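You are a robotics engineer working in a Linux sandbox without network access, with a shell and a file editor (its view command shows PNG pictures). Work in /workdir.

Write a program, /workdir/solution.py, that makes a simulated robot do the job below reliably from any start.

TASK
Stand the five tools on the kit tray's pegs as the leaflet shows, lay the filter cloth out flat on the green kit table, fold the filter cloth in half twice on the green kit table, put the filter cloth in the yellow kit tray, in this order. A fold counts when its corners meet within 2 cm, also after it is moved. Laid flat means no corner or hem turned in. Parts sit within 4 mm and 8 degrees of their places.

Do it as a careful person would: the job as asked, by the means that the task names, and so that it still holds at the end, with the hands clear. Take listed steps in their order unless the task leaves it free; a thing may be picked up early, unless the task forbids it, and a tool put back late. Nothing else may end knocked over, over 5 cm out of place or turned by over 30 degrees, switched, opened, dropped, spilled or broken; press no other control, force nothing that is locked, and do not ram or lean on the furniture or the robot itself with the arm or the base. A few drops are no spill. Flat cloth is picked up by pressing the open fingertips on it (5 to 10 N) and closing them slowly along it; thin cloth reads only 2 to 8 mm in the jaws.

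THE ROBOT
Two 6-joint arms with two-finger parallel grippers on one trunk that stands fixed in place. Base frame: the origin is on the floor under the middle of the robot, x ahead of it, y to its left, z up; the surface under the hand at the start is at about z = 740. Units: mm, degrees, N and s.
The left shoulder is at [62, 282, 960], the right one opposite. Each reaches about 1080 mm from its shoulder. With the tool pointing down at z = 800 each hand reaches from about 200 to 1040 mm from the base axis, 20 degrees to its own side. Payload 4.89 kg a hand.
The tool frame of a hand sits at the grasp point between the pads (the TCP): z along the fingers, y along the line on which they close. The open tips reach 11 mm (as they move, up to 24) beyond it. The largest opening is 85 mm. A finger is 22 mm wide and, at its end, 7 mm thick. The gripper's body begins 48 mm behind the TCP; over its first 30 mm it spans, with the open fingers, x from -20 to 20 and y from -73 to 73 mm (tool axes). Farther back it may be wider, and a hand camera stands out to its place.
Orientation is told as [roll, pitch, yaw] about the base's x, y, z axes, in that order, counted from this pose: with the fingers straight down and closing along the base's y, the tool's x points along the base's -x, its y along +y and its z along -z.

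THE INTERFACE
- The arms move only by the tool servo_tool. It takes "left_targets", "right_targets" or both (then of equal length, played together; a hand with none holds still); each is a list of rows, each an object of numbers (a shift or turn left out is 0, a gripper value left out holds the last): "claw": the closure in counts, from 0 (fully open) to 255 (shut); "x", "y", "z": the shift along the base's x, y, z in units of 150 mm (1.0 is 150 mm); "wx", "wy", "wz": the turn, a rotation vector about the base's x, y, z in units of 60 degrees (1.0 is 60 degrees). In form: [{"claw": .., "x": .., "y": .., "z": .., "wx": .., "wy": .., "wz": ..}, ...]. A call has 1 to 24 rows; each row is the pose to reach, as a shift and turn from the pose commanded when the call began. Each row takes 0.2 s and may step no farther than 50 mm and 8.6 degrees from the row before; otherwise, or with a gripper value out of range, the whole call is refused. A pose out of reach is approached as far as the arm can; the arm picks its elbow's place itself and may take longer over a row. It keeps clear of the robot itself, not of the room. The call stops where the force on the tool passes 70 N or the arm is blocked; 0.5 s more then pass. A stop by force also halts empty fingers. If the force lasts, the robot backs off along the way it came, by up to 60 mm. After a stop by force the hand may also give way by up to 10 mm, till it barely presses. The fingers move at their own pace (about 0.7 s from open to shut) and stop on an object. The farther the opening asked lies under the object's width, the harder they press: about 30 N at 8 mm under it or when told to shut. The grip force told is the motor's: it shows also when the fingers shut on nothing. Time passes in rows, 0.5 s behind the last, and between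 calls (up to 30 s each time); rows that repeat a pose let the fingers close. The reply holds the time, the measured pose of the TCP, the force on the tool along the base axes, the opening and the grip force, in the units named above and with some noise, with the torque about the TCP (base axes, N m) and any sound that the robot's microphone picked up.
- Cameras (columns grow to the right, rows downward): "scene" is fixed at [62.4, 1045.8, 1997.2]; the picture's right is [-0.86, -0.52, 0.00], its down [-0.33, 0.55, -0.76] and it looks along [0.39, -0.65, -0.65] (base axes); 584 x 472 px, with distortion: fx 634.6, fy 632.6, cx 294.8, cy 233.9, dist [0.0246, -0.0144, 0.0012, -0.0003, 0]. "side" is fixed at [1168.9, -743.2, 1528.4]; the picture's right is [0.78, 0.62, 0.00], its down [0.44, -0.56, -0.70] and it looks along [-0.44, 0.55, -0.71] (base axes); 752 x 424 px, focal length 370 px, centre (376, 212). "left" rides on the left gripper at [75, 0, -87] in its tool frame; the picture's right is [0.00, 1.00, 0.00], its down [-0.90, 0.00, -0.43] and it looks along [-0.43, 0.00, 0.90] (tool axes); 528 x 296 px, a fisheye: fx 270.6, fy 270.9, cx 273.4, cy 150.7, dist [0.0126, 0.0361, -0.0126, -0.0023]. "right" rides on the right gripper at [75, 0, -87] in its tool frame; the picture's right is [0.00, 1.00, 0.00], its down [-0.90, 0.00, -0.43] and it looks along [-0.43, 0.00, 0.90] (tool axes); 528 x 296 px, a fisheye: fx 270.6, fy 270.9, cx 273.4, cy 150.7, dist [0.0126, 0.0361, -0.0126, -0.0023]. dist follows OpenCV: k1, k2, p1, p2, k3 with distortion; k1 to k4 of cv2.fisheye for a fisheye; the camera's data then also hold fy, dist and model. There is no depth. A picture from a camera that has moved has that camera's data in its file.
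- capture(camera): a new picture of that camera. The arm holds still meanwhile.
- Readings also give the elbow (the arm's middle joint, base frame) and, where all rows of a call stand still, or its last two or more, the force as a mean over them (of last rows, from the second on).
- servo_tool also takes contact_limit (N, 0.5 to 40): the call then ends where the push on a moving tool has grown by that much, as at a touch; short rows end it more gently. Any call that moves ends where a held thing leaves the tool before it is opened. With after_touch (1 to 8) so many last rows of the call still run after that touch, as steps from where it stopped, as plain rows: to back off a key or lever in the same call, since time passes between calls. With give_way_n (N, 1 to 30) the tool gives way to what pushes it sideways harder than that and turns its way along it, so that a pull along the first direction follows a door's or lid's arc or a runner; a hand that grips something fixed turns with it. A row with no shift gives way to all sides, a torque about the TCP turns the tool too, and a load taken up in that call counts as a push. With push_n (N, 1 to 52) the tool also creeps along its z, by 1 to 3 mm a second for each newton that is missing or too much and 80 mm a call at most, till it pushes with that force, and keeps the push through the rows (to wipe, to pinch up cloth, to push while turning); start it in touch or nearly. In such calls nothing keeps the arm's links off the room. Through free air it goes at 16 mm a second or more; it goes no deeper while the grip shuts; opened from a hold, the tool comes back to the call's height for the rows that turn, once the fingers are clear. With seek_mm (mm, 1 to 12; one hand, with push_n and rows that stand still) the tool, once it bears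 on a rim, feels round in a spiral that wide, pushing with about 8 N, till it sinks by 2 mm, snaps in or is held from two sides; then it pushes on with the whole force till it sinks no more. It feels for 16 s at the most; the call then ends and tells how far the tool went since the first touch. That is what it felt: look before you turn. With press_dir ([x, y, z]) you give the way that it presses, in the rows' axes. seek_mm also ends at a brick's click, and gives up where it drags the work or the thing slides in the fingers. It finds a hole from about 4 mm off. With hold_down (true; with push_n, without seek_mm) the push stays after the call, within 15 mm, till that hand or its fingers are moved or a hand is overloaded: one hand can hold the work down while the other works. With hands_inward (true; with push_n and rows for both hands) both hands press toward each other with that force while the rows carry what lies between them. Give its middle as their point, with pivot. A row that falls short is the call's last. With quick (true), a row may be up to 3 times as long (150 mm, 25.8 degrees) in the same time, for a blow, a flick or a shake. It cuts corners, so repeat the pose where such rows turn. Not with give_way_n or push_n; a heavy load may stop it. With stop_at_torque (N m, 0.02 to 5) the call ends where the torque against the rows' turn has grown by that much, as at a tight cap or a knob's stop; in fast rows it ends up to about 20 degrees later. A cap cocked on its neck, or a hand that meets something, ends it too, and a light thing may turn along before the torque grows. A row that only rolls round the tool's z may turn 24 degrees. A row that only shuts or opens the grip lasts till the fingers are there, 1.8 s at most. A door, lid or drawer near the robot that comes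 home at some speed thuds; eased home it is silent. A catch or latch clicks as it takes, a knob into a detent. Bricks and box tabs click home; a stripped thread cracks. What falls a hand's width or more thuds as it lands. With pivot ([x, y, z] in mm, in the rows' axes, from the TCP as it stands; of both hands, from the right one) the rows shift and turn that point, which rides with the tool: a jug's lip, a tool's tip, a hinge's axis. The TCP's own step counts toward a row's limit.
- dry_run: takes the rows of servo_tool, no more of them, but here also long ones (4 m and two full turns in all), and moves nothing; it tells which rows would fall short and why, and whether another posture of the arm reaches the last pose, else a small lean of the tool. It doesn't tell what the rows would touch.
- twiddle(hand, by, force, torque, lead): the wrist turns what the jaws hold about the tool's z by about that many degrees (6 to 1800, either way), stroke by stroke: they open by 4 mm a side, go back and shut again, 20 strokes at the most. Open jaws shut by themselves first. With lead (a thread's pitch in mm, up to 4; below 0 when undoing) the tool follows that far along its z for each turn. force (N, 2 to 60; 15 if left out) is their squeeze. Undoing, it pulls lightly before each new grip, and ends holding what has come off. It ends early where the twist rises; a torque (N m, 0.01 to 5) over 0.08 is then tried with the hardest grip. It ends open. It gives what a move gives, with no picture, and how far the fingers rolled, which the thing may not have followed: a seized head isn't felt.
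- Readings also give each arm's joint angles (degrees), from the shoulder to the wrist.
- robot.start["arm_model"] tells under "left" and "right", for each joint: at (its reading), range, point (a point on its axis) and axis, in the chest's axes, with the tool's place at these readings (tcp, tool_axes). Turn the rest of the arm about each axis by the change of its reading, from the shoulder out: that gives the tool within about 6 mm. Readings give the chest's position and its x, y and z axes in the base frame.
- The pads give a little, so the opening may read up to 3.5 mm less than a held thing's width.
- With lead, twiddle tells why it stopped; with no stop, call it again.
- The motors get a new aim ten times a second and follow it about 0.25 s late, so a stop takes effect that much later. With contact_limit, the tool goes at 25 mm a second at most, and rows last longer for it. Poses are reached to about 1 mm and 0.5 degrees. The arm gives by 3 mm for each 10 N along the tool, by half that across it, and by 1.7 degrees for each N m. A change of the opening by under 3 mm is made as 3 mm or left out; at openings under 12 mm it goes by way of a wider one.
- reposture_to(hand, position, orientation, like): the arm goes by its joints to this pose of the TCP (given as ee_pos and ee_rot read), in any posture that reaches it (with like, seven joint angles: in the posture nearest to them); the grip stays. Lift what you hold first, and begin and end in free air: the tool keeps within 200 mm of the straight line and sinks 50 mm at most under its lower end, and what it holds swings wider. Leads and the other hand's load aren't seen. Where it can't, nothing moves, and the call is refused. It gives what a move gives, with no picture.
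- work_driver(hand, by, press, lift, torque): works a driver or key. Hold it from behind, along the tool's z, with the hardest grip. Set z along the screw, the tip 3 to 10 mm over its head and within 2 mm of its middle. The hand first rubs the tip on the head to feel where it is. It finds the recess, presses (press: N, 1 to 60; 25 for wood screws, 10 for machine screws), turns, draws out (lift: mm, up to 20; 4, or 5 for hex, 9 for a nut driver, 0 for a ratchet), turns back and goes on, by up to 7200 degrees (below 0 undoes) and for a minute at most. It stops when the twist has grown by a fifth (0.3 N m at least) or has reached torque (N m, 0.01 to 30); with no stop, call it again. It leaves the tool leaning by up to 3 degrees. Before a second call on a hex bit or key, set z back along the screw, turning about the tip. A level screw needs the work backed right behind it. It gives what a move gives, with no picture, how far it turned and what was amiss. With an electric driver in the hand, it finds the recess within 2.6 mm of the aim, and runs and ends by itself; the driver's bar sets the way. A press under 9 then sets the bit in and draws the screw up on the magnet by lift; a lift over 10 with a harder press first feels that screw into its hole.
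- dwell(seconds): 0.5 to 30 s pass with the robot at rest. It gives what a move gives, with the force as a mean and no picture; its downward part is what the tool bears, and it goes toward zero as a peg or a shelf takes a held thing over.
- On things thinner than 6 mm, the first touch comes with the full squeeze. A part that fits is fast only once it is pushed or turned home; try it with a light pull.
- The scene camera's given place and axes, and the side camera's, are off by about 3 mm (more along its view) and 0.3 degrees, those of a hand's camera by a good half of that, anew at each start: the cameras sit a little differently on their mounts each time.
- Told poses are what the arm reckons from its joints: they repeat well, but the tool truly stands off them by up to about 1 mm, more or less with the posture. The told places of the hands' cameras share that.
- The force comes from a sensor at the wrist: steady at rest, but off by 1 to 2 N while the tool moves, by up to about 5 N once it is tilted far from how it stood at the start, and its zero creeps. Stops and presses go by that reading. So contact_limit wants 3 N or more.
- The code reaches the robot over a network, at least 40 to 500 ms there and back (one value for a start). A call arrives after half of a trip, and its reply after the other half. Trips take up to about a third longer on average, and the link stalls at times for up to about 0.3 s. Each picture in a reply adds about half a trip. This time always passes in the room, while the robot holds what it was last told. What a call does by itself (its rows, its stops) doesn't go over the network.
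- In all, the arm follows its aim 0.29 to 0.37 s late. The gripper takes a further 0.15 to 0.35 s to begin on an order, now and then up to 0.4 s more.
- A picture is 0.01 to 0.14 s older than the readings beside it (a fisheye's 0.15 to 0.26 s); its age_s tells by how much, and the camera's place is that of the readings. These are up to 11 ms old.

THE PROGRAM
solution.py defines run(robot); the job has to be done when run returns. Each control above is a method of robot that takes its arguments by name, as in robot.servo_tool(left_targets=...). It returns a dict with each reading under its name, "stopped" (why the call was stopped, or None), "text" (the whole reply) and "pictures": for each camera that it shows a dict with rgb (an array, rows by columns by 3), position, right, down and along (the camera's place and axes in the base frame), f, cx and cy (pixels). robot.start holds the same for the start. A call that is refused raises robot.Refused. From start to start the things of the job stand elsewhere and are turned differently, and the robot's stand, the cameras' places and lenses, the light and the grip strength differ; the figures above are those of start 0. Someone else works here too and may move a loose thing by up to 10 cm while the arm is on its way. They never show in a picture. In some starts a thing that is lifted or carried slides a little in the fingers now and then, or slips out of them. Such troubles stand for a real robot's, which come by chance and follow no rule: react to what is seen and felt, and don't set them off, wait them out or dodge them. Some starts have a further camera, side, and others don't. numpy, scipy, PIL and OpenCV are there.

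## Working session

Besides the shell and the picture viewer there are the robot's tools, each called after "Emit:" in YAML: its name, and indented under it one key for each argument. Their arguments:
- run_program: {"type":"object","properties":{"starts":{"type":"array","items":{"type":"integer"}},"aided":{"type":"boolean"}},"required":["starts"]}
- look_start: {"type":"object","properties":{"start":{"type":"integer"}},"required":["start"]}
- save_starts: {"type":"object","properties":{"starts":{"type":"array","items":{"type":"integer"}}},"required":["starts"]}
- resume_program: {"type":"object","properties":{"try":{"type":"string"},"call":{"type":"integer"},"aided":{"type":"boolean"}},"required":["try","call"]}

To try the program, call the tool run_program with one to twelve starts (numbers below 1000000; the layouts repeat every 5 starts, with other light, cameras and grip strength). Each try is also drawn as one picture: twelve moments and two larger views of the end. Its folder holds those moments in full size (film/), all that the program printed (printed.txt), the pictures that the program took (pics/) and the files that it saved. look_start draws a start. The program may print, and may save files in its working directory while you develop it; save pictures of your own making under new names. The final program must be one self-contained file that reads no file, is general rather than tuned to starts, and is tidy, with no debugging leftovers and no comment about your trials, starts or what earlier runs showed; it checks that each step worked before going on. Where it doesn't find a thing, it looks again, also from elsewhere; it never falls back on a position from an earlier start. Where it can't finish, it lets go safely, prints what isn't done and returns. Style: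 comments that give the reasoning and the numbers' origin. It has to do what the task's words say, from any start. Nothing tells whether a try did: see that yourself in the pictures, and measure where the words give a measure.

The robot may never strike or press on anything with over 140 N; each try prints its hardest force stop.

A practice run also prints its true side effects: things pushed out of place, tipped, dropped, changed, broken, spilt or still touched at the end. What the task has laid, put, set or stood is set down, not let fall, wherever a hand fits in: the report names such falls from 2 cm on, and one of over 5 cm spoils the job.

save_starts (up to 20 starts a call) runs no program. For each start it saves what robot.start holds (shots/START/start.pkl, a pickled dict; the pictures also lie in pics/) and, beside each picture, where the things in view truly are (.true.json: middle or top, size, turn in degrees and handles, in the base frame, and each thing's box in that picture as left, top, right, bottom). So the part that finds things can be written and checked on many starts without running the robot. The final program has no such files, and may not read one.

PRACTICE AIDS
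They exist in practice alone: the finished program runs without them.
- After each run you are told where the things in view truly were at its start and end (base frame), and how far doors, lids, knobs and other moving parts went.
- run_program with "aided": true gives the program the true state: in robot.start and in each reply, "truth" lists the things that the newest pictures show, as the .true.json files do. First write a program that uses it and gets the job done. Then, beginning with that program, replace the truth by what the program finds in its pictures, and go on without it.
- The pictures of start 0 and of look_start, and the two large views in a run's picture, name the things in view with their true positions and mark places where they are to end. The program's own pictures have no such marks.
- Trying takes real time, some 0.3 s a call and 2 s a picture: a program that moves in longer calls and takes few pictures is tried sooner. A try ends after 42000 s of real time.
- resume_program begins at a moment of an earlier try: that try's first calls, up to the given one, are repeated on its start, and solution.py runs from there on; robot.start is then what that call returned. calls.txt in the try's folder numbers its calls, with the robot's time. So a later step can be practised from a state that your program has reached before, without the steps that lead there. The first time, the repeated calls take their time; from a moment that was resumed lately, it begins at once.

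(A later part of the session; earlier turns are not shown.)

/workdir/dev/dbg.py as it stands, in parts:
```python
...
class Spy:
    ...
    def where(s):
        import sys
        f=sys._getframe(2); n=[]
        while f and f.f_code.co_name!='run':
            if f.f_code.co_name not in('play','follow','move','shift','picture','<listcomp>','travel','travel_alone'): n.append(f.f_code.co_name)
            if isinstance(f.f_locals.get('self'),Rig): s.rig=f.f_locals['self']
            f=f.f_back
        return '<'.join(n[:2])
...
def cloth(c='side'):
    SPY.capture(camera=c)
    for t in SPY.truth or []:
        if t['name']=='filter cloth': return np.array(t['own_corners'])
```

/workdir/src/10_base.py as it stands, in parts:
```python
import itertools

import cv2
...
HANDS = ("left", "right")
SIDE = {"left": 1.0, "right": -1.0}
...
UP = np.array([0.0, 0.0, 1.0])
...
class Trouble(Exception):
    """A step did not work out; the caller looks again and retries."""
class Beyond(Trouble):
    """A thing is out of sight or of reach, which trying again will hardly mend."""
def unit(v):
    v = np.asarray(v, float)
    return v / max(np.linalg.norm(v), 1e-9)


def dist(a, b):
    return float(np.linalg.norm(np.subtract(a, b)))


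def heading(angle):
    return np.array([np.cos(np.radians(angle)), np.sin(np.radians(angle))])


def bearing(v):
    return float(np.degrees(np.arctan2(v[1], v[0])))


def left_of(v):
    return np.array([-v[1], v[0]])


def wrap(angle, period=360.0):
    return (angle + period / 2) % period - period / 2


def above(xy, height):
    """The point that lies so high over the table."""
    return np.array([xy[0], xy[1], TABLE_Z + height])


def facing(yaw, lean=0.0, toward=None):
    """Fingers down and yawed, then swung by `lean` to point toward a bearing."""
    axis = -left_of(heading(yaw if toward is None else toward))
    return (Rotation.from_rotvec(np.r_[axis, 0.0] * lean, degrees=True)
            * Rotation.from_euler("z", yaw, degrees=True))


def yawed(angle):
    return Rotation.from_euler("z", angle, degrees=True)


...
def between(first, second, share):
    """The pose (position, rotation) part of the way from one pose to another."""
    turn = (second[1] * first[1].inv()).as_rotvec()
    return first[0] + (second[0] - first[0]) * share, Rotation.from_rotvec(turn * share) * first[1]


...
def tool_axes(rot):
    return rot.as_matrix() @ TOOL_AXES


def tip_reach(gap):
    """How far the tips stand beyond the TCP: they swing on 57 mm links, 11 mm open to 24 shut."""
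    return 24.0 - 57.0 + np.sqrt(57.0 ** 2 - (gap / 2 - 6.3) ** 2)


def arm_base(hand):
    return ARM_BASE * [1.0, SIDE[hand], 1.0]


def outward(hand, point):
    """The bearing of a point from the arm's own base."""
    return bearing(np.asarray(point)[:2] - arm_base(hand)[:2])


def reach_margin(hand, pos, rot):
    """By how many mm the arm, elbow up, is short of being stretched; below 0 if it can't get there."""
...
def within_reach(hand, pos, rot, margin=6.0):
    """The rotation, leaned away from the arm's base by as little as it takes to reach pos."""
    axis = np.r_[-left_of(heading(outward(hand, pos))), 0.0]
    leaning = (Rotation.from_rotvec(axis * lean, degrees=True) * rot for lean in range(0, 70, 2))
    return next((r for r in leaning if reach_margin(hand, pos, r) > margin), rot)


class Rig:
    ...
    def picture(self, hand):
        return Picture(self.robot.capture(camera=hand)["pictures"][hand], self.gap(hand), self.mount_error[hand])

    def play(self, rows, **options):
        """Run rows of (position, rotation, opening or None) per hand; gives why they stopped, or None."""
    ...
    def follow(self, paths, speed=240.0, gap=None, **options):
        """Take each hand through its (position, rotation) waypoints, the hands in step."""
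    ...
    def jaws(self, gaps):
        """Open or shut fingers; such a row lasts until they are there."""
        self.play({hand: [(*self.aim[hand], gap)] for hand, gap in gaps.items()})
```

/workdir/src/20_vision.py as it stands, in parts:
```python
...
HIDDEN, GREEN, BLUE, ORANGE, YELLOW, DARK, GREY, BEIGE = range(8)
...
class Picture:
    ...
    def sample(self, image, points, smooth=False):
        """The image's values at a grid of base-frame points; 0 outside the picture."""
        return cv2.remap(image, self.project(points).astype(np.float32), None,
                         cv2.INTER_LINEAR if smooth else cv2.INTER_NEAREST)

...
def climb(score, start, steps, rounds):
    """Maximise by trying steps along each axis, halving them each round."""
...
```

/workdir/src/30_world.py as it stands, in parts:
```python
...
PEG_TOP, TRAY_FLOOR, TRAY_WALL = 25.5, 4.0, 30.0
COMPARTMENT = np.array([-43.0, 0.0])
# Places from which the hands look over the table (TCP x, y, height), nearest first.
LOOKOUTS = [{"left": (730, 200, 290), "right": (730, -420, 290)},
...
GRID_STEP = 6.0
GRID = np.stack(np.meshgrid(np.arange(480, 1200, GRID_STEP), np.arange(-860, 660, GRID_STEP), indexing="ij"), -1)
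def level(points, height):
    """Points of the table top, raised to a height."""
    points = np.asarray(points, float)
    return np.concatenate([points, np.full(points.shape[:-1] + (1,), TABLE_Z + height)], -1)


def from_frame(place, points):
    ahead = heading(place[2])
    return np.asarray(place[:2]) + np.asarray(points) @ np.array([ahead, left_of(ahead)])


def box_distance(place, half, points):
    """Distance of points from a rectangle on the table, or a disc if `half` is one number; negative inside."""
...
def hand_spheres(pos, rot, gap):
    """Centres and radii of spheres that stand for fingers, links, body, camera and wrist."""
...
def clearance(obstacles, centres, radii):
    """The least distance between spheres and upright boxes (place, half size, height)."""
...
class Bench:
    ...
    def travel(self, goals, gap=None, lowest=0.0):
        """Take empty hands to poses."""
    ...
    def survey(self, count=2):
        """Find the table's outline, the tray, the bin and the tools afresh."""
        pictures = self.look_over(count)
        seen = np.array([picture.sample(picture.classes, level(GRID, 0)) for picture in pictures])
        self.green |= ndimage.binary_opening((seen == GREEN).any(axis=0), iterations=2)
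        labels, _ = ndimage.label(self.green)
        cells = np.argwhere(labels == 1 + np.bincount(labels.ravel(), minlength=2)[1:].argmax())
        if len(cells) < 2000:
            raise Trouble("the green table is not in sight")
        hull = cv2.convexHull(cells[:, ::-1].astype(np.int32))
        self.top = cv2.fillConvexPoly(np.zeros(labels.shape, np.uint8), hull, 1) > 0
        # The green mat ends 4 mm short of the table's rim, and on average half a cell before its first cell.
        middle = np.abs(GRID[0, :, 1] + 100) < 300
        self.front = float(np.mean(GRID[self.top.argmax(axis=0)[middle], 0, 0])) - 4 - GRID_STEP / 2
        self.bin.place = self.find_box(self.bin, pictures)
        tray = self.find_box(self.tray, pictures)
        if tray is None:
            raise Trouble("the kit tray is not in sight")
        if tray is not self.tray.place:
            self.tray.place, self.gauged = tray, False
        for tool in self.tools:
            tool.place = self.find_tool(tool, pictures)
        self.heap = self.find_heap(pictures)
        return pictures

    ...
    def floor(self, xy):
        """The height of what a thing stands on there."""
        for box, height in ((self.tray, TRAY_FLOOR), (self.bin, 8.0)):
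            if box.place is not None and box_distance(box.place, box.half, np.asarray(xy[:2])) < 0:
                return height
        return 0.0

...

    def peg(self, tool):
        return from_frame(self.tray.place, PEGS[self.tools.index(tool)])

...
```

View /workdir/tmp/a.png

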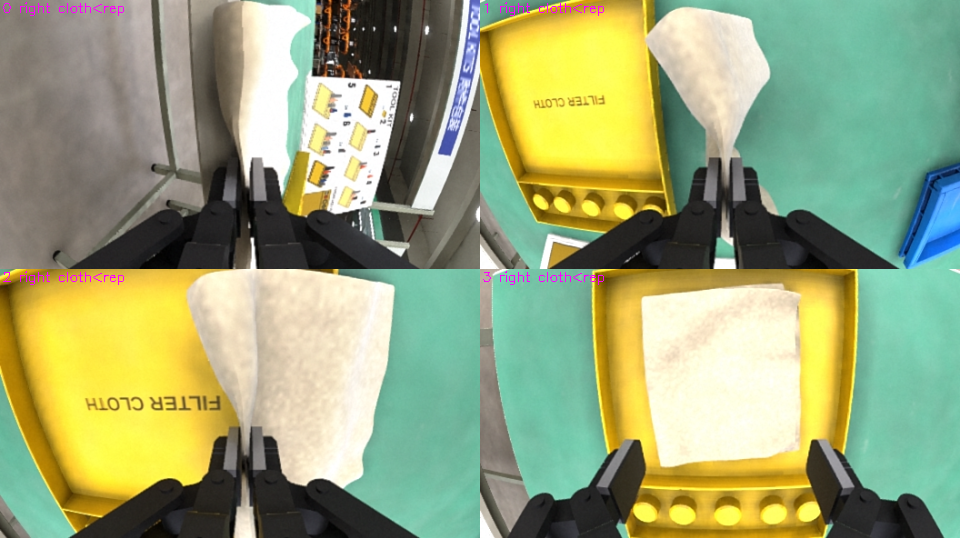

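```bash
cd /workdir; for r in 003 004 005 006 007; do echo == $r; ls runs/${r}_start0 | tr '\n' ' '; echo; cut -c1-210 runs/${r}_start0/printed.txt | head -24; done; cat runs/014_start0/log.txt | cut -c1-190
```

```text
== 003
calls.txt film film.png pics printed.txt solution.py 
['Refused', 'start']
time_s: 3.0
left_ee_pos: [759.1, 220.7, 1001.3]
left_ee_rot: [-0.2, 15.0, -0.1]
left_contact_force: [1.0, 0.7, 0.0]
left_ft_torque: [-0.1, 0.14, 0.03]
left_finger_gap: 85.2
left_grasp_force: 0.1
left_joint angles: [4.8, 42.5, 0.0, 49.3, 76.8, 88.6, 4.6]
left_elbow: [345.8, 389.0, 1273.1]
right_ee_pos: [800.2, -425.0, 999.9]
right_ee_rot: [0.0, -19.8, 0.1]
right_contact_force: [-0.2, 0.2, -0.4]
right_ft_torque: [0.0, -0.02, -0.03]
right_finger_gap: 85.2
right_grasp_force: 0.1
right_joint angles: [-12.2, 26.1, 0.0, 86.0, 131.5, 85.9, -11.6]
right_elbow: [244.1, -453.0, 1342.1]
left joints allow a turn about the tool's z of: [180.0, -170.0]
right joints allow a turn about the tool's z of: [180.0, -160.0]
chest position: [0.1, -0.1, 960.1]
chest axes: [[1.0, 0.0, 0.0], [0.0, 1.0, 0.0], [0.0, 0.0, 1.0]]
dict_keys(['stopped', 'text', 'time_s', 'left_ee_pos', 'left_ee_rot', 'left_contact_force', 'left_ft_torque', 'left_finger_gap', 'left_grasp_force', 'left_joint angles', 'left_elbow', 'right_ee_pos', 'right_ee_
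taken
== 004
calls.txt film film.png pics printed.txt solution.py 
0.0 4749 [551.1, 293.3, 1079.3] [0.0, 0.0, 0.0] 85.2 0.1 None
3.6 4758 [939.8, 241.1, 900.8] [0.6, -0.2, -1.1] 52.4 0.1 None
6.5 4779 [939.7, 238.9, 784.6] [0.3, 0.2, 0.1] 52.4 0.1 None
8.4 4809 [940.4, 239.9, 785.9] [0.2, -0.4, 1.4] 6.5 11.5 None
10.3 4833 [939.1, 240.9, 942.6] [0.5, 0.1, -0.5] 6.0 9.7 None
side {'name': 'filter cloth', 'centre': [942.0, 244.0, 830.0], 'corners': [[999.0, 300.0, 755.0], [855.0, 336.0, 760.0], [866.0, 263.0, 811.0], [992.0, 164.0, 809.0]], 'top_z': 969.0, 'own_corners': [[936.0, 21
scene {'name': 'filter cloth', 'centre': [942.0, 245.0, 830.0], 'corners': [[999.0, 300.0, 755.0], [854.0, 336.0, 760.0], [866.0, 263.0, 811.0], [992.0, 170.0, 806.0]], 'top_z': 969.0, 'own_corners': [[936.0, 2
12.7 4858 [887.3, 126.0, 1004.5] [0.8, 0.8, -0.1] 6.0 10.3 None
side {'name': 'filter cloth', 'centre': [895.0, 145.0, 864.0], 'corners': [[978.0, 192.0, 756.0], [885.0, 245.0, 771.0], [853.0, 81.0, 838.0], [912.0, 63.0, 860.0]], 'top_z': 1031.0, 'own_corners': [[924.0, 196
scene {'name': 'filter cloth', 'centre': [895.0, 144.0, 863.0], 'corners': [[979.0, 190.0, 754.0], [884.0, 246.0, 771.0], [853.0, 89.0, 836.0], [904.0, 60.0, 860.0]], 'top_z': 1031.0, 'own_corners': [[924.0, 19
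15.6 4887 [799.8, -79.7, 950.0] [-0.3, 0.5, -1.0] 6.0 10.4 None
side {'name': 'filter cloth', 'centre': [799.0, -49.0, 815.0], 'corners': [[916.0, 27.0, 745.0], [749.0, 58.0, 741.0], [695.0, 12.0, 753.0], [811.0, -150.0, 806.0]], 'top_z': 977.0, 'own_corners': [[882.0, 54.0
17.6 4905 [829.8, -79.6, 800.2] [-0.2, 0.3, -0.3] 6.0 10.2 None
19.2 4916 [830.3, -80.2, 800.0] [0.5, 0.7, -0.1] 85.2 0.0 None
20.3 4923 [815.6, -79.5, 862.5] [0.7, 0.0, 0.0] 85.2 0.1 None
side {'name': 'filter cloth', 'centre': [805.0, -59.0, 754.0], 'corners': [[917.0, 23.0, 746.0], [693.0, 33.0, 755.0], [730.0, -103.0, 773.0], [865.0, -140.0, 774.0]], 'top_z': 790.0, 'own_corners': [[886.0, 52
left {'name': 'filter cloth', 'centre': [805.0, -59.0, 754.0], 'corners': [[917.0, 23.0, 746.0], [693.0, 33.0, 755.0], [730.0, -103.0, 773.0], [865.0, -140.0, 774.0]], 'top_z': 790.0, 'own_corners': [[886.0, 52
30
22.2 4931 [600.4, -350.2, 999.2] [0.2, 1.0, -0.5] 75.1 0.2 None
60
23.7 4934 [600.3, -350.1, 1000.5] [-0.1, 1.1, -0.1] 65.3 0.1 None
100
25.3 4936 [599.6, -349.1, 999.8] [0.8, 0.9, -0.4] 52.4 0.2 None
140
== 005
calls.txt film film.png pics printed.txt solution.py 
 l 23.4 5349 [760.6, 199.4, 939.4] [0.5, 0.0, -0.7] 85.2 0.1 None
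right [[886, 52, 741], [754, -127, 764], [843, -6, 744], [744, 57, 741]] sides [224, 152, 117, 142] top 790.0 open 0.29
pinched r 36.1 5422 [756.8, 35.0, 767.6] [0.3, 0.0, 6.9] 2.4 12.9 None
0.0, 6.9]
right_mean force: [-0.22, -0.34, 6.8]
right_ft_torque: [0.06, 0.02, 0.0]
right_finger_gap: 2.4
right_grasp_force: 12.9
right_joint angles: [24.0, 59.4, 0.0, 55.8, 115.5, 90.3, -96.0]
right_elbow: [391.9, -265.1, 1176.0]
right joints allow a turn about the tool's z of: [270.0, -80.0]
chest position: [-0.1, -0.1, 960.1]
chest axes: [[1.0, 0.0, 0.0002], [0.0, 1.0, 0.0], [-0.0002, 0.0, 1.0]]
right [[894, 49, 741], [748, -116, 765], [847, -6, 744], [749, 51, 746]] sides [222, 149, 113, 145] top 789.0 open 0.28
 r 38.9 5445 [700.1, -150.1, 885.6] [-0.5, 0.6, -1.3] 2.4 12.7 None
right [[838, 60, 741], [766, -152, 743], [794, -34, 743], [712, -139, 864]] sides [224, 121, 180, 266] top 878.0 open 0.24
pinched l 46.0 5503 [825.4, 39.3, 766.0] [1.0, -0.3, 6.7] 1.5 21.3 None
left [[822, 70, 741], [770, -149, 743], [787, -28, 744], [711, -138, 864]] sides [225, 122, 180, 266] top 878.0 open 0.24
 l 49.5 5523 [699.3, 0.7, 1135.8] [-0.3, 0.0, -0.5] 1.5 21.0 None
 r 49.5 5523 [699.9, -219.9, 1135.1] [-0.7, 0.3, -0.3] 2.4 13.2 None
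side [[754, 34, 1064], [680, 23, 820], [620, -237, 865], [719, -231, 1121]] sides [255, 271, 275, 273] top 1133.0 open 0.12
 l 51.0 5532 [699.1, 4.8, 1135.1] [0.5, -1.7, -0.4] 1.5 21.0 stopped in row 1 (left hand): the force on the tool changed by as much as was asked; the commanded pose now lies on the row's line, as far along as t
 r 51.0 5532 [699.3, -225.0, 1135.3] [-1.0, 3.1, -0.7] 2.4 13.1 stopped in row 1 (left hand): the force on the tool changed by as much as was asked; the commanded pose now lies on the row's line, as far along a
side [[756, 41, 1065], [696, 20, 817], [621, -213, 862], [718, -236, 1120]] sides [256, 249, 277, 285] top 1132.0 open 0.11
== 006
calls.txt film film.png pics printed.txt solution.py 
 l 55.1 5859 [914.5, -29.5, 779.9] [0.0, 0.2, 0.3] 1.5 20.4 None
 r 55.1 5859 [915.1, -251.7, 780.1] [-1.0, 0.1, -0.5] 2.4 13.4 None
side [[920, 45, 741], [627, 13, 741], [671, -237, 743], [934, -263, 765]] sides [295, 254, 265, 309] top 777.0 open 0.81
 l 59.9 5879 [699.7, 250.5, 990.9] [0.7, 0.2, -0.1] 39.6 0.1 None
 r 59.9 5879 [769.5, -130.6, 1040.3] [-0.2, -1.0, -0.1] 40.5 0.1 None
right [[915, 52, 741], [627, 13, 741], [670, -238, 743], [949, -261, 761]] sides [291, 255, 281, 315] top 761.0 open 0.87
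scene [[915, 52, 741], [627, 13, 741], [670, -238, 743], [949, -261, 761]] sides [291, 255, 281, 315] top 761.0 open 0.87
above l 65.0 5893 [894.4, 28.3, 770.5] [0.5, 0.8, -1.3] 39.6 0.2 None
above r 65.0 5893 [932.1, -244.8, 767.4] [-0.2, -0.1, -0.1] 40.5 0.1 None
pinched l 69.1 5920 [895.0, 27.7, 767.5] [1.1, -0.6, 7.4] 2.4 27.4 None
pinched r 69.1 5920 [932.6, -244.4, 765.9] [-1.8, -0.9, 7.5] 2.0 29.8 None
left [[917, 51, 745], [636, 9, 741], [684, -243, 743], [953, -264, 768]] sides [284, 257, 271, 318] top 768.0 open 0.82
right [[917, 51, 745], [636, 9, 741], [684, -243, 743], [953, -264, 768]] sides [284, 257, 271, 318] top 768.0 open 0.82
side [[777, 37, 826], [633, 8, 741], [679, -252, 743], [820, -257, 861]] sides [170, 264, 184, 299] top 861.0 open 0.48
 l 74.2 5964 [645.9, -0.8, 773.6] [1.4, -0.1, 0.4] 2.4 26.3 None
 r 74.2 5964 [684.9, -220.4, 772.9] [0.0, -0.3, 0.5] 1.5 30.5 None
side [[631, 22, 744], [627, 8, 741], [677, -253, 743], [678, -245, 778]] sides [15, 266, 36, 273] top 789.0 open 0.34
left [[631, 22, 744], [627, 8, 741], [677, -253, 743], [678, -245, 778]] sides [15, 266, 36, 273] top 789.0 open 0.34
right [[631, 22, 744], [627, 8, 741], [677, -253, 743], [679, -245, 778]] sides [15, 266, 36, 273] top 789.0 open 0.34
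 l 81.5 6008 [699.6, 250.8, 984.4] [0.9, 0.7, 0.0] 40.5 0.1 None
 r 81.5 6008 [740.8, -131.2, 970.0] [-0.8, -0.2, 0.1] 39.6 0.1 None
right [[638, 18, 743], [633, 7, 741], [686, -253, 743], [686, -264, 762]] sides [12, 265, 22, 287] top 787.0 open 0.35
side [[638, 18, 743], [633, 7, 741], [686, -253, 743], [686, -264, 762]] sides [12, 265, 22, 287] top 787.0 open 0.35
== 007
calls.txt film film.png pics printed.txt solution.py 
right [[915, 52, 741], [627, 13, 741], [670, -238, 743], [949, -261, 761]] sides [291, 255, 281, 315] top 761.0 open 0.87
smoothed l 67.4 7073 [641.9, 6.8, 765.8] [0.6, -2.5, 4.6] 5.6 0.5 None
smoothed r 67.4 7073 [670.3, -280.8, 765.4] [0.1, 5.0, 4.9] 5.6 0.1 None
right [[911, 45, 741], [623, 10, 741], [658, -274, 743], [939, -240, 761]] sides [290, 286, 284, 287] top 761.0 open 0.88
smoothed l 79.2 7129 [894.4, 26.3, 765.9] [1.0, -1.2, 4.0] 4.4 0.1 None
smoothed r 79.2 7129 [919.3, -246.8, 765.4] [-1.0, 2.2, 3.8] 4.8 0.1 None
right [[919, 34, 741], [630, 3, 741], [660, -275, 743], [942, -267, 765]] sides [291, 280, 283, 303] top 765.0 open 0.88
side [[919, 34, 741], [630, 3, 741], [660, -275, 743], [942, -267, 765]] sides [291, 280, 283, 303] top 765.0 open 0.88
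1 t88/15  L [649.3,1.1,99.3] [0,0,0] F[1,1,0] g84.8 R [900.3,-199.0,99.4] [0,-10,0] F[0,0,0] g85.2
2 t90/24 hem_pinch L [648.2,-21.4,27.5] [0,0,6] F[0,1,-1] g40.0 R [901.3,4.7,30.9] [0,-12,6] F[0,0,-1] g40.5
3 t93/56 hem_pinch L [650.7,-41.6,25.5] [0,0,6] F[0,2,8] g3.2 R [903.4,-13.5,26.2] [0,-12,6] F[-1,2,7] g2.7
4 t97/111  L [599.3,-8.5,390.2] [0,0,-90] F[0,1,-1] g2.4 R [600.1,-263.5,388.6] [0,0,-90] F[0,0,0] g2.4
5 PIC 0 side cloth<rep [[611,-278,350],[605,5,352],[578,12,56],[616,-270,63]] 0.08 379.0
6 t101/171  L [850.0,-7.8,25.7] [0,0,-90] F[0,0,1] g2.4 R [851.4,-263.9,27.1] [0,0,-90] F[-2,-1,7] g2.4
7 PIC 1 side cloth<rep [[866,-281,1],[865,5,1],[584,12,-57],[608,-275,-48]] 0.78 26.0
8 t109/246 unpinch L [871.2,-8.3,25.8] [0,0,-90] F[0,0,0] g44.0 R [872.0,-263.3,23.4] [0,0,-90] F[-2,-1,4] g44.0
9 t110/256 unpinch L [871.9,-7.8,85.7] [2,-1,-90] F[0,1,-1] g44.0 R [872.1,-264.2,81.9] [0,0,-90] F[-1,0,0] g44.0
10 t112/272 press_drag L [880.8,-24.7,30.1] [18,-9,-91] F[0,2,0] g0.0 R [880.6,-245.0,28.4] [0,0,-90] F[0,0,0] g0.0
11 t115/300 press_drag L [950.0,-24.8,26.5] [18,-9,-91] F[-1,1,6] g0.0 R [950.2,-245.4,25.5] [0,0,-90] F[-2,-1,5] g0.0
12 t116/312 press_drag L [950.2,-25.0,73.5] [18,-9,-91] F[0,1,-1] g0.0 R [950.7,-245.4,72.7] [0,0,-90] F[-1,0,0] g0.0
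13 t121/327  L [700.5,249.4,247.6] [0,0,0] F[1,0,0] g85.2 R [799.9,-135.4,297.0] [0,10,0] F[0,-1,0] g84.8
14 PIC 2 right cloth<rep [[960,-281,1],[951,11,1],[599,2,1],[613,-291,1]] 1.0 8.0
15 PIC 3 side cloth<rep [[960,-281,1],[951,11,1],[599,2,1],[613,-291,1]] 1.0 8.0
```

```bash
cd /workdir && cat > src/45_outline.py <<'E'

# --------------------------------------------------------------------------
# Seeing the cloth.  Its folds hardly show, so all is read from its outline.
# --------------------------------------------------------------------------
# The filter cloth's sides, as measured when it lies flat.
LONG, SHORT = 350.0, 292.0
CELL = 2.0
CELLS = np.stack(np.meshgrid(np.arange(540, 1140, CELL), np.arange(-760, 560, CELL), indexing="ij"), -1)
# A jutting point of the outline: where, which way, and by how many square mm it is off a right-angled corner.
Tip = collections.namedtuple("Tip", "point way flaw")
# A turned-in corner takes away some 300 square mm at least; half a pixel along both edges makes 60.
CLEAN = 130.0


class Outline:
    """The patch of the table that the cloth covers; `near` tells it from the leaflet, which is as pale."""

    def __init__(self, bench, pictures, near, height=1.0):
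        seen = np.array([picture.sample(picture.classes, level(CELLS, height)) for picture in pictures])
        pale, other = (np.isin(seen, colours).sum(axis=0) for colours in ([BEIGE, GREY], [BLUE, YELLOW]))
        bare = (seen == GREEN).any(axis=0) | (other >= np.maximum(pale, 1))
        rows, columns = np.moveaxis(np.round((CELLS - GRID[0, 0]) / GRID_STEP).astype(int), -1, 0)
        on_table = bench.top[rows, columns] & (CELLS[..., 0] > bench.front + RIM + 2)
        labels, count = ndimage.label(ndimage.binary_opening((pale > 0) & ~bare & on_table, np.ones((4, 4))))
        patches = [i for i, size in enumerate(np.bincount(labels.ravel())) if i and size * CELL ** 2 > 3000]
        if not patches:
            raise Trouble("the cloth is not in sight")
        self.mask = labels == min(patches, key=lambda i: np.linalg.norm(CELLS[labels == i] - near, axis=1).min())
        self.mask = ndimage.binary_fill_holes(ndimage.binary_dilation(self.mask, iterations=2) & (pale > 0) & ~bare & on_table)
        self.cells = CELLS[self.mask]
        self.middle = self.cells.mean(axis=0)
        # 1 for cloth, -1 for none, 0 where no picture tells.
        self.votes = np.where(self.mask, 1.0, -1.0 * bare)

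    def _fit(self, inside, around, reach, start, steps):
        """Fit a shape, given by how deep points lie inside it; gives its numbers and the area that it gets wrong."""
        near = (np.linalg.norm(CELLS - around, axis=-1) < reach) & (self.votes != 0)
        points, votes = CELLS[near], self.votes[near]

        def cover(numbers):
            return np.clip(0.5 + inside(numbers, points) / CELL, 0, 1)
        best = climb(lambda numbers: cover(numbers) @ votes, start, steps, 5)
        return best, np.abs(cover(best) - (votes > 0)).sum() * CELL ** 2

    def corner(self, point, way):
        def inside(tip, points):
            return ((tip[:2] - points) @ np.array([heading(tip[2] - 45), heading(tip[2] + 45)]).T).min(axis=-1)
        tip, flaw = self._fit(inside, point - 14 * heading(way), 38.0, [*point, way], [4, 4, 8])
        nearest = self.cells[np.linalg.norm(self.cells - tip[:2], axis=1).argmin()]
        # A tip that is cut off is the plainest sign of a turned-in corner, so it counts twice.
        short = dist(nearest, tip[:2])
        return Tip(tip[:2] if short < 6 else nearest, tip[2], flaw + short ** 2)

    def tips(self):
        """The places where cloth fills the least of a circle about the outline."""
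        contours, _ = cv2.findContours(self.mask.astype(np.uint8), cv2.RETR_EXTERNAL, cv2.CHAIN_APPROX_NONE)
        columns, rows = max(contours, key=len)[:, 0].T
        disc = cv2.getStructuringElement(cv2.MORPH_ELLIPSE, (31, 31)).astype(np.float32)
        filled = cv2.filter2D((self.votes >= 0).astype(np.float32), -1, disc / disc.sum())[rows, columns]
        filled = np.minimum(filled, 0.05 + cv2.filter2D(self.mask.astype(np.float32), -1, disc / disc.sum())[rows, columns])
        jutting = (filled == ndimage.minimum_filter1d(filled, 31, mode="wrap")) & (filled < 0.43)
        tips = []
        for point in CELLS[rows[jutting], columns[jutting]]:
            if all(dist(point, tip.point) > 20 for tip in tips):
                behind = self.cells[np.linalg.norm(self.cells - point, axis=1) < 40].mean(axis=0)
                tips.append(self.corner(point, bearing(point - behind)))
        return tips

    def rectangle(self):
        """The nearest rectangle: its place, with the yaw of its longer side, its sides, and its four corners."""
        middle, sides, yaw = cv2.minAreaRect(self.cells.astype(np.float32))
        found, _ = self._fit(lambda box, points: -box_distance(box[:3], box[3:] / 2, points), middle,
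                             0.75 * max(sides), [*middle, yaw + 90 * (sides[1] > sides[0]), max(sides), min(sides)],
                             [2, 2, 1, 4, 4])
        signs = np.array([(1, 1), (-1, 1), (-1, -1), (1, -1)])
        return found[:3], found[3:], [self.corner(from_frame(found, sign * found[3:] / 2), found[2] + bearing(sign))
                                      for sign in signs]

    def clean_edges(self):
        """Pairs of clean corners that are a whole side apart; the cloth lies left of the way from one to the other."""
        for first, second in itertools.permutations([tip for tip in self.tips() if tip.flaw < 1.5 * CLEAN], 2):
            along = bearing(second.point - first.point)
            length = min((LONG, SHORT), key=lambda side: abs(side - dist(first.point, second.point)))
            if (-14 < dist(first.point, second.point) - length < 10
                    and max(abs(wrap(first.way - along + 135)), abs(wrap(second.way - along + 45))) < 18):
                yield first, second, length
E
cat > src/50_cloth.py <<'E'

# --------------------------------------------------------------------------
# Handling cloth: pinching it up, leading it through the air and laying it down.
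# --------------------------------------------------------------------------
# A pinch draws this much cloth up into a ridge.  Its outer finger stands just inside the hem, 8 mm, since a
# finger that comes from outside rides over the cloth; and half its width and 5 mm from the side.
SPAN, HEM, INSET = 40.0, 48.0, 16.0
# A layer of cloth reads 1.2 mm in the jaws, four of them 3.2 mm or more.
ONE_LAYER, FOUR_LAYERS = 0.7, 3.0


def tips_at(point, rot, gap=0.0):
    """The pose with the fingertips to both sides of a point and their lowest edge at its height."""
    axes = tool_axes(rot)
    return point + (11 * abs(axes[2, 0]) + (gap / 2 + 7) * abs(axes[2, 1])) * UP - tip_reach(gap) * axes[:, 2], rot


def reaching(hand, point, rot, gap=0.0):
    """As tips_at, with the hand leaned outward by as much as the reach asks."""
    axis = np.r_[-left_of(heading(outward(hand, point))), 0.0]
    for lean in range(0, 70, 2):
        pose = tips_at(point, Rotation.from_rotvec(axis * lean, degrees=True) * rot, gap)
        if reach_margin(hand, *pose) > 8:
            return pose
    raise Beyond(f"the {hand} hand does not reach that far")


class ClothHands:
    def __init__(self, bench):
        self.bench = bench
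        self.rig = bench.rig
        # For each hand that holds cloth: the point between its fingertips, and its rotation.
        self.held = {}
        # Whether the finger next to the cloth's edge is the one on the tool's +y (1) or -y (-1).
        self.outer = {}

    def plan_grips(self, wishes):
        """Cost and rotations of the best way to pinch at {hand: (spot, outer finger's bearing, turn to come)}.

        The hands lean only about the line on which the fingers close, so that both tips bear on the cloth.
        """
        obstacles = self.bench.obstacles()
        options = [[(0.0, pose[1], hand_spheres(*tips_at(*pose), 0.0))] for hand, pose in self.held.items()]
        for hand, (spot, way, turn) in wishes.items():
            options.append([])
            for yaw, lean in itertools.product((way - 90, way + 90), range(-36, 37, 4)):
                pos, rot = tips_at(above(spot + SPAN / 2 * heading(way), 0), facing(yaw, lean), SPAN)
                roll = wrap(yaw - outward(hand, spot) - 10 * SIDE[hand])
                roll = max(abs(roll), abs(roll + turn))
                spheres = hand_spheres(pos, rot, SPAN)
                room = clearance(obstacles, *spheres)
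                if room > -3 and reach_margin(hand, pos + 50 * UP, rot) > 6:
                    options[-1].append((abs(lean) + 0.05 * roll + 100 * (roll > 145) + 5 * max(10 - room, 0), rot, spheres))
        for choice in sorted(itertools.product(*options), key=lambda choice: sum(grip[0] for grip in choice)):
            (first, first_radii), (last, last_radii) = choice[0][2], choice[-1][2]
            apart = np.linalg.norm(first[:, None] - last, axis=-1) - first_radii[:, None] - last_radii
            if len(choice) == 1 or apart.min() > 25:
                return sum(grip[0] for grip in choice), {hand: grip[1] for hand, grip in zip(wishes, choice[len(self.held):])}
        return np.inf, None

    def pinch(self, spots, rots, ways=None, span=SPAN, push=7.0, least=ONE_LAYER):
        """Press open fingertips on the cloth and close them on the spots.

        With `ways`, the outer fingers' bearings, the inner fingers stand still and only the hem is drawn in.
        """
        def pose(hand, height, gap):
            back = 0.0 if ways is None else gap / 2 * heading(ways[hand])
            return tips_at(above(spots[hand] + back, height + self.bench.floor(spots[hand])), rots[hand], span)
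        stopped = self.rig.follow({hand: [pose(hand, 45, span), pose(hand, 7, span)] for hand in spots}, gap=span)
        gaps = [span, span, *np.linspace(span, 0, 6 if ways is None else 7)[1:]]
        # The fingers lag the arm by about a row.
        rows = list(zip([span] + gaps, gaps + [0.0] * (ways is not None)))
        stopped = stopped or self.rig.play({hand: [(*pose(hand, 7, before), gap) for before, gap in rows] for hand in spots},
                                           push_n=push, press_dir=[0, 0, -1])
        for hand, spot in spots.items():
            self.held[hand] = (above(spot, 3 + self.bench.floor(spot)), rots[hand])
            self.outer[hand] = 1.0 if ways is None else np.sign(tool_axes(rots[hand])[:2, 1] @ heading(ways[hand]))
        if stopped or min(map(self.rig.gap, spots)) < least:
            raise Trouble(stopped or "the pinch has missed the cloth")

    def turned(self, hand, way):
        """A holding hand's rotation with its outer finger toward a bearing."""
        rot = self.held[hand][1]
        return yawed(wrap(way - bearing(self.outer[hand] * tool_axes(rot)[:, 1]))) * rot

    def middle(self):
        return np.mean([point[:2] for point, _ in self.held.values()], axis=0)

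    def station(self, middle, height, across=None, rots=None):
        """The holding hands about a middle, as far apart as they are; `across` is the bearing from right to left."""
        half = np.zeros(2) if len(self.held) == 1 else (self.held["left"][0] - self.held["right"][0])[:2] / 2
        half = half if across is None else np.linalg.norm(half) * heading(across)
        return {hand: (above(middle + SIDE[hand] * half, height), (rots or {}).get(hand, rot))
                for hand, (_, rot) in self.held.items()}

    def lead(self, *stations, speed=190.0, least=ONE_LAYER):
        """Take the cloth through some stations; two hands swing round each other and so keep it taut."""
        paths = {hand: [] for hand in self.held}
        for goal in stations:
            first, last = (np.array([station[hand][0] for hand in paths]) for station in (self.held, goal))
            turn = max(np.degrees((goal[hand][1] * self.held[hand][1].inv()).magnitude()) for hand in paths)
            count = 1 + int(max(np.linalg.norm(last - first, axis=1).max() / (0.2 * speed), turn / 7.5))
            for share in np.arange(1, count + 1) / count:
                points = first + (last - first) * share
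                if len(paths) == 2:
                    width = dist(*first) + (dist(*last) - dist(*first)) * share
                    points = points.mean(axis=0) + (points - points.mean(axis=0)) * width / dist(*points)
                for hand, point in zip(paths, points):
                    paths[hand].append(reaching(hand, point, between(self.held[hand], goal[hand], share)[1]))
            self.held = dict(goal)
        stopped = self.rig.follow(paths, speed=245)
        if stopped or min(map(self.rig.gap, paths)) < least:
            raise Trouble(stopped or "the cloth has slipped from the fingers")

    def stretch(self):
        """Draw the hands apart until the cloth pulls back."""
        across = unit(self.held["left"][0] - self.held["right"][0])
        before = dist(*map(self.rig.pos, HANDS))
        self.rig.follow({hand: [(self.rig.aim[hand][0] + 30 * SIDE[hand] * across, self.rig.aim[hand][1])] for hand in HANDS},
                        speed=20, contact_limit=3.5)
        # The stop comes a little late, by some 3 mm for each hand.
        gained = (dist(*map(self.rig.pos, HANDS)) - before) / 2 - 3
        self.held = {hand: (point + SIDE[hand] * gained * across, rot) for hand, (point, rot) in self.held.items()}

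    def touch_down(self, way, end, hanging, across=None, rots=None, low=10.0, **how):
        """Lay hanging cloth out toward a bearing.

        The hands go ahead faster than they sink, which sweeps the lower edge back before it can tuck under.
        """
        steps = ((hanging + 52, hanging + 25), (hanging - 8, hanging - 14), (24, low + 13), (0, low))
        stations = [self.station(end - back * heading(way), height, across, rots) for back, height in steps]
        self.lead(self.station(self.middle(), hanging + 30), stations[0], **how)
        self.lead(*stations[1:], speed=150, **how)

    def rise(self, hands, by=55.0):
        for hand in hands:
            self.held.pop(hand, None)
        poses = {hand: (self.rig.aim[hand][0] + by * UP, self.rig.aim[hand][1]) for hand in hands}
        self.rig.follow({hand: [(pos, within_reach(hand, pos, rot))] for hand, (pos, rot) in poses.items()})

    def release(self, *hands):
        self.rig.jaws({hand: 55.0 for hand in hands})
        self.rise(hands, 70.0)

    def unpinch(self):
        """Undo a pinch: the fingers open while they press, and so smooth the ridge out."""
        gaps = [None, None, *np.linspace(0, SPAN + 4, 7)[1:], SPAN + 4]
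        rows = {}
        for hand in self.held:
            pos, rot = self.rig.aim[hand]
            out = np.r_[unit(self.outer[hand] * tool_axes(rot)[:2, 1]), 0.0]
            rows[hand] = [(pos + out * (before or 0.0) / 2, rot, gap) for before, gap in zip([0.0] + gaps, gaps)]
        self.rig.play(rows, push_n=5.0, press_dir=[0, 0, -1])
        self.rise(list(rows))

    def sweep_off(self, way):
        """Let go of a fold; the rear finger pushes it over, so that it falls ahead and not back on the cloth."""
        self.rig.jaws({hand: 22.0 for hand in self.held})
        ahead = np.r_[42 * heading(way), 3.0]
        self.rig.follow({hand: [reaching(hand, point + ahead + rise * UP, rot) for rise in (0, 45)]
                         for hand, (point, rot) in self.held.items()}, speed=150)
        self.held = {}

    def slide(self, spots, by, rots, gap=0.0, turn=0.0, **how):
        """Press fingertips on the cloth and draw it over the table; the hands stay down."""
        rots = {hand: reaching(hand, above(max(spot, spot + by, key=lambda p: dist(p, arm_base(hand)[:2])), 50), rots[hand])[1]
                for hand, spot in spots.items()}
        self.bench.travel({hand: tips_at(above(spot, 10), rots[hand], gap) for hand, spot in spots.items()}, gap)
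        shares = np.r_[0.0, 0.0, np.linspace(0, 1, 2 + int(max(np.linalg.norm(by) / 12, abs(turn) / 4))), 1.0]
        self.rig.play({hand: [(*tips_at(above(spot + share * by, 10), yawed(share * turn) * rots[hand], gap), None)
                              for share in shares] for hand, spot in spots.items()}, push_n=5.0, press_dir=[0, 0, -1], **how)
E
python3 - <<'E'
import re
p='/workdir/src/10_base.py'; s=open(p).read()
s=s.replace("import itertools\n","import collections\nimport itertools\n",1); open(p,'w').write(s)
p='/workdir/src/30_world.py'; s=open(p).read()
s=s.replace('''COMPARTMENT = np.array([-43.0, 0.0])
''','''COMPARTMENT, COMPARTMENT_HALF = np.array([-43.0, 0.0]), np.array([110.0, 123.0])
# The green mat ends this far short of the table's edge.
RIM = 4.0
''')
s=s.replace('''        # The green mat ends 4 mm short of the table's rim, and on average half a cell before its first cell.
''','''        # The mat begins, on average, half a cell before its first cell.
''').replace("0, 0])) - 4 - GRID_STEP / 2","0, 0])) - RIM - GRID_STEP / 2")
s=s.replace('''    def peg(self, tool):''','''    def gauge_front(self, picture):
        """Place the table's front edge more finely, by a picture from above it."""
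        xs, ys = self.front + np.arange(-15, 25, 0.5), picture.origin[1] + np.arange(-200, 201, 5.0)
        seen = picture.sample(picture.classes, level(np.stack(np.meshgrid(xs, ys, indexing="ij"), -1), 0))
        plain = (seen[0] != HIDDEN) & (seen[0] != GREEN) & (seen[-10:] == GREEN).all(axis=0)
        if plain.sum() > 10:
            self.front = float(np.median(xs[(seen[:, plain] == GREEN).argmax(axis=0)])) - RIM

    def peg(self, tool):''')
open(p,'w').write(s)
E
```

```text
(no output)
```

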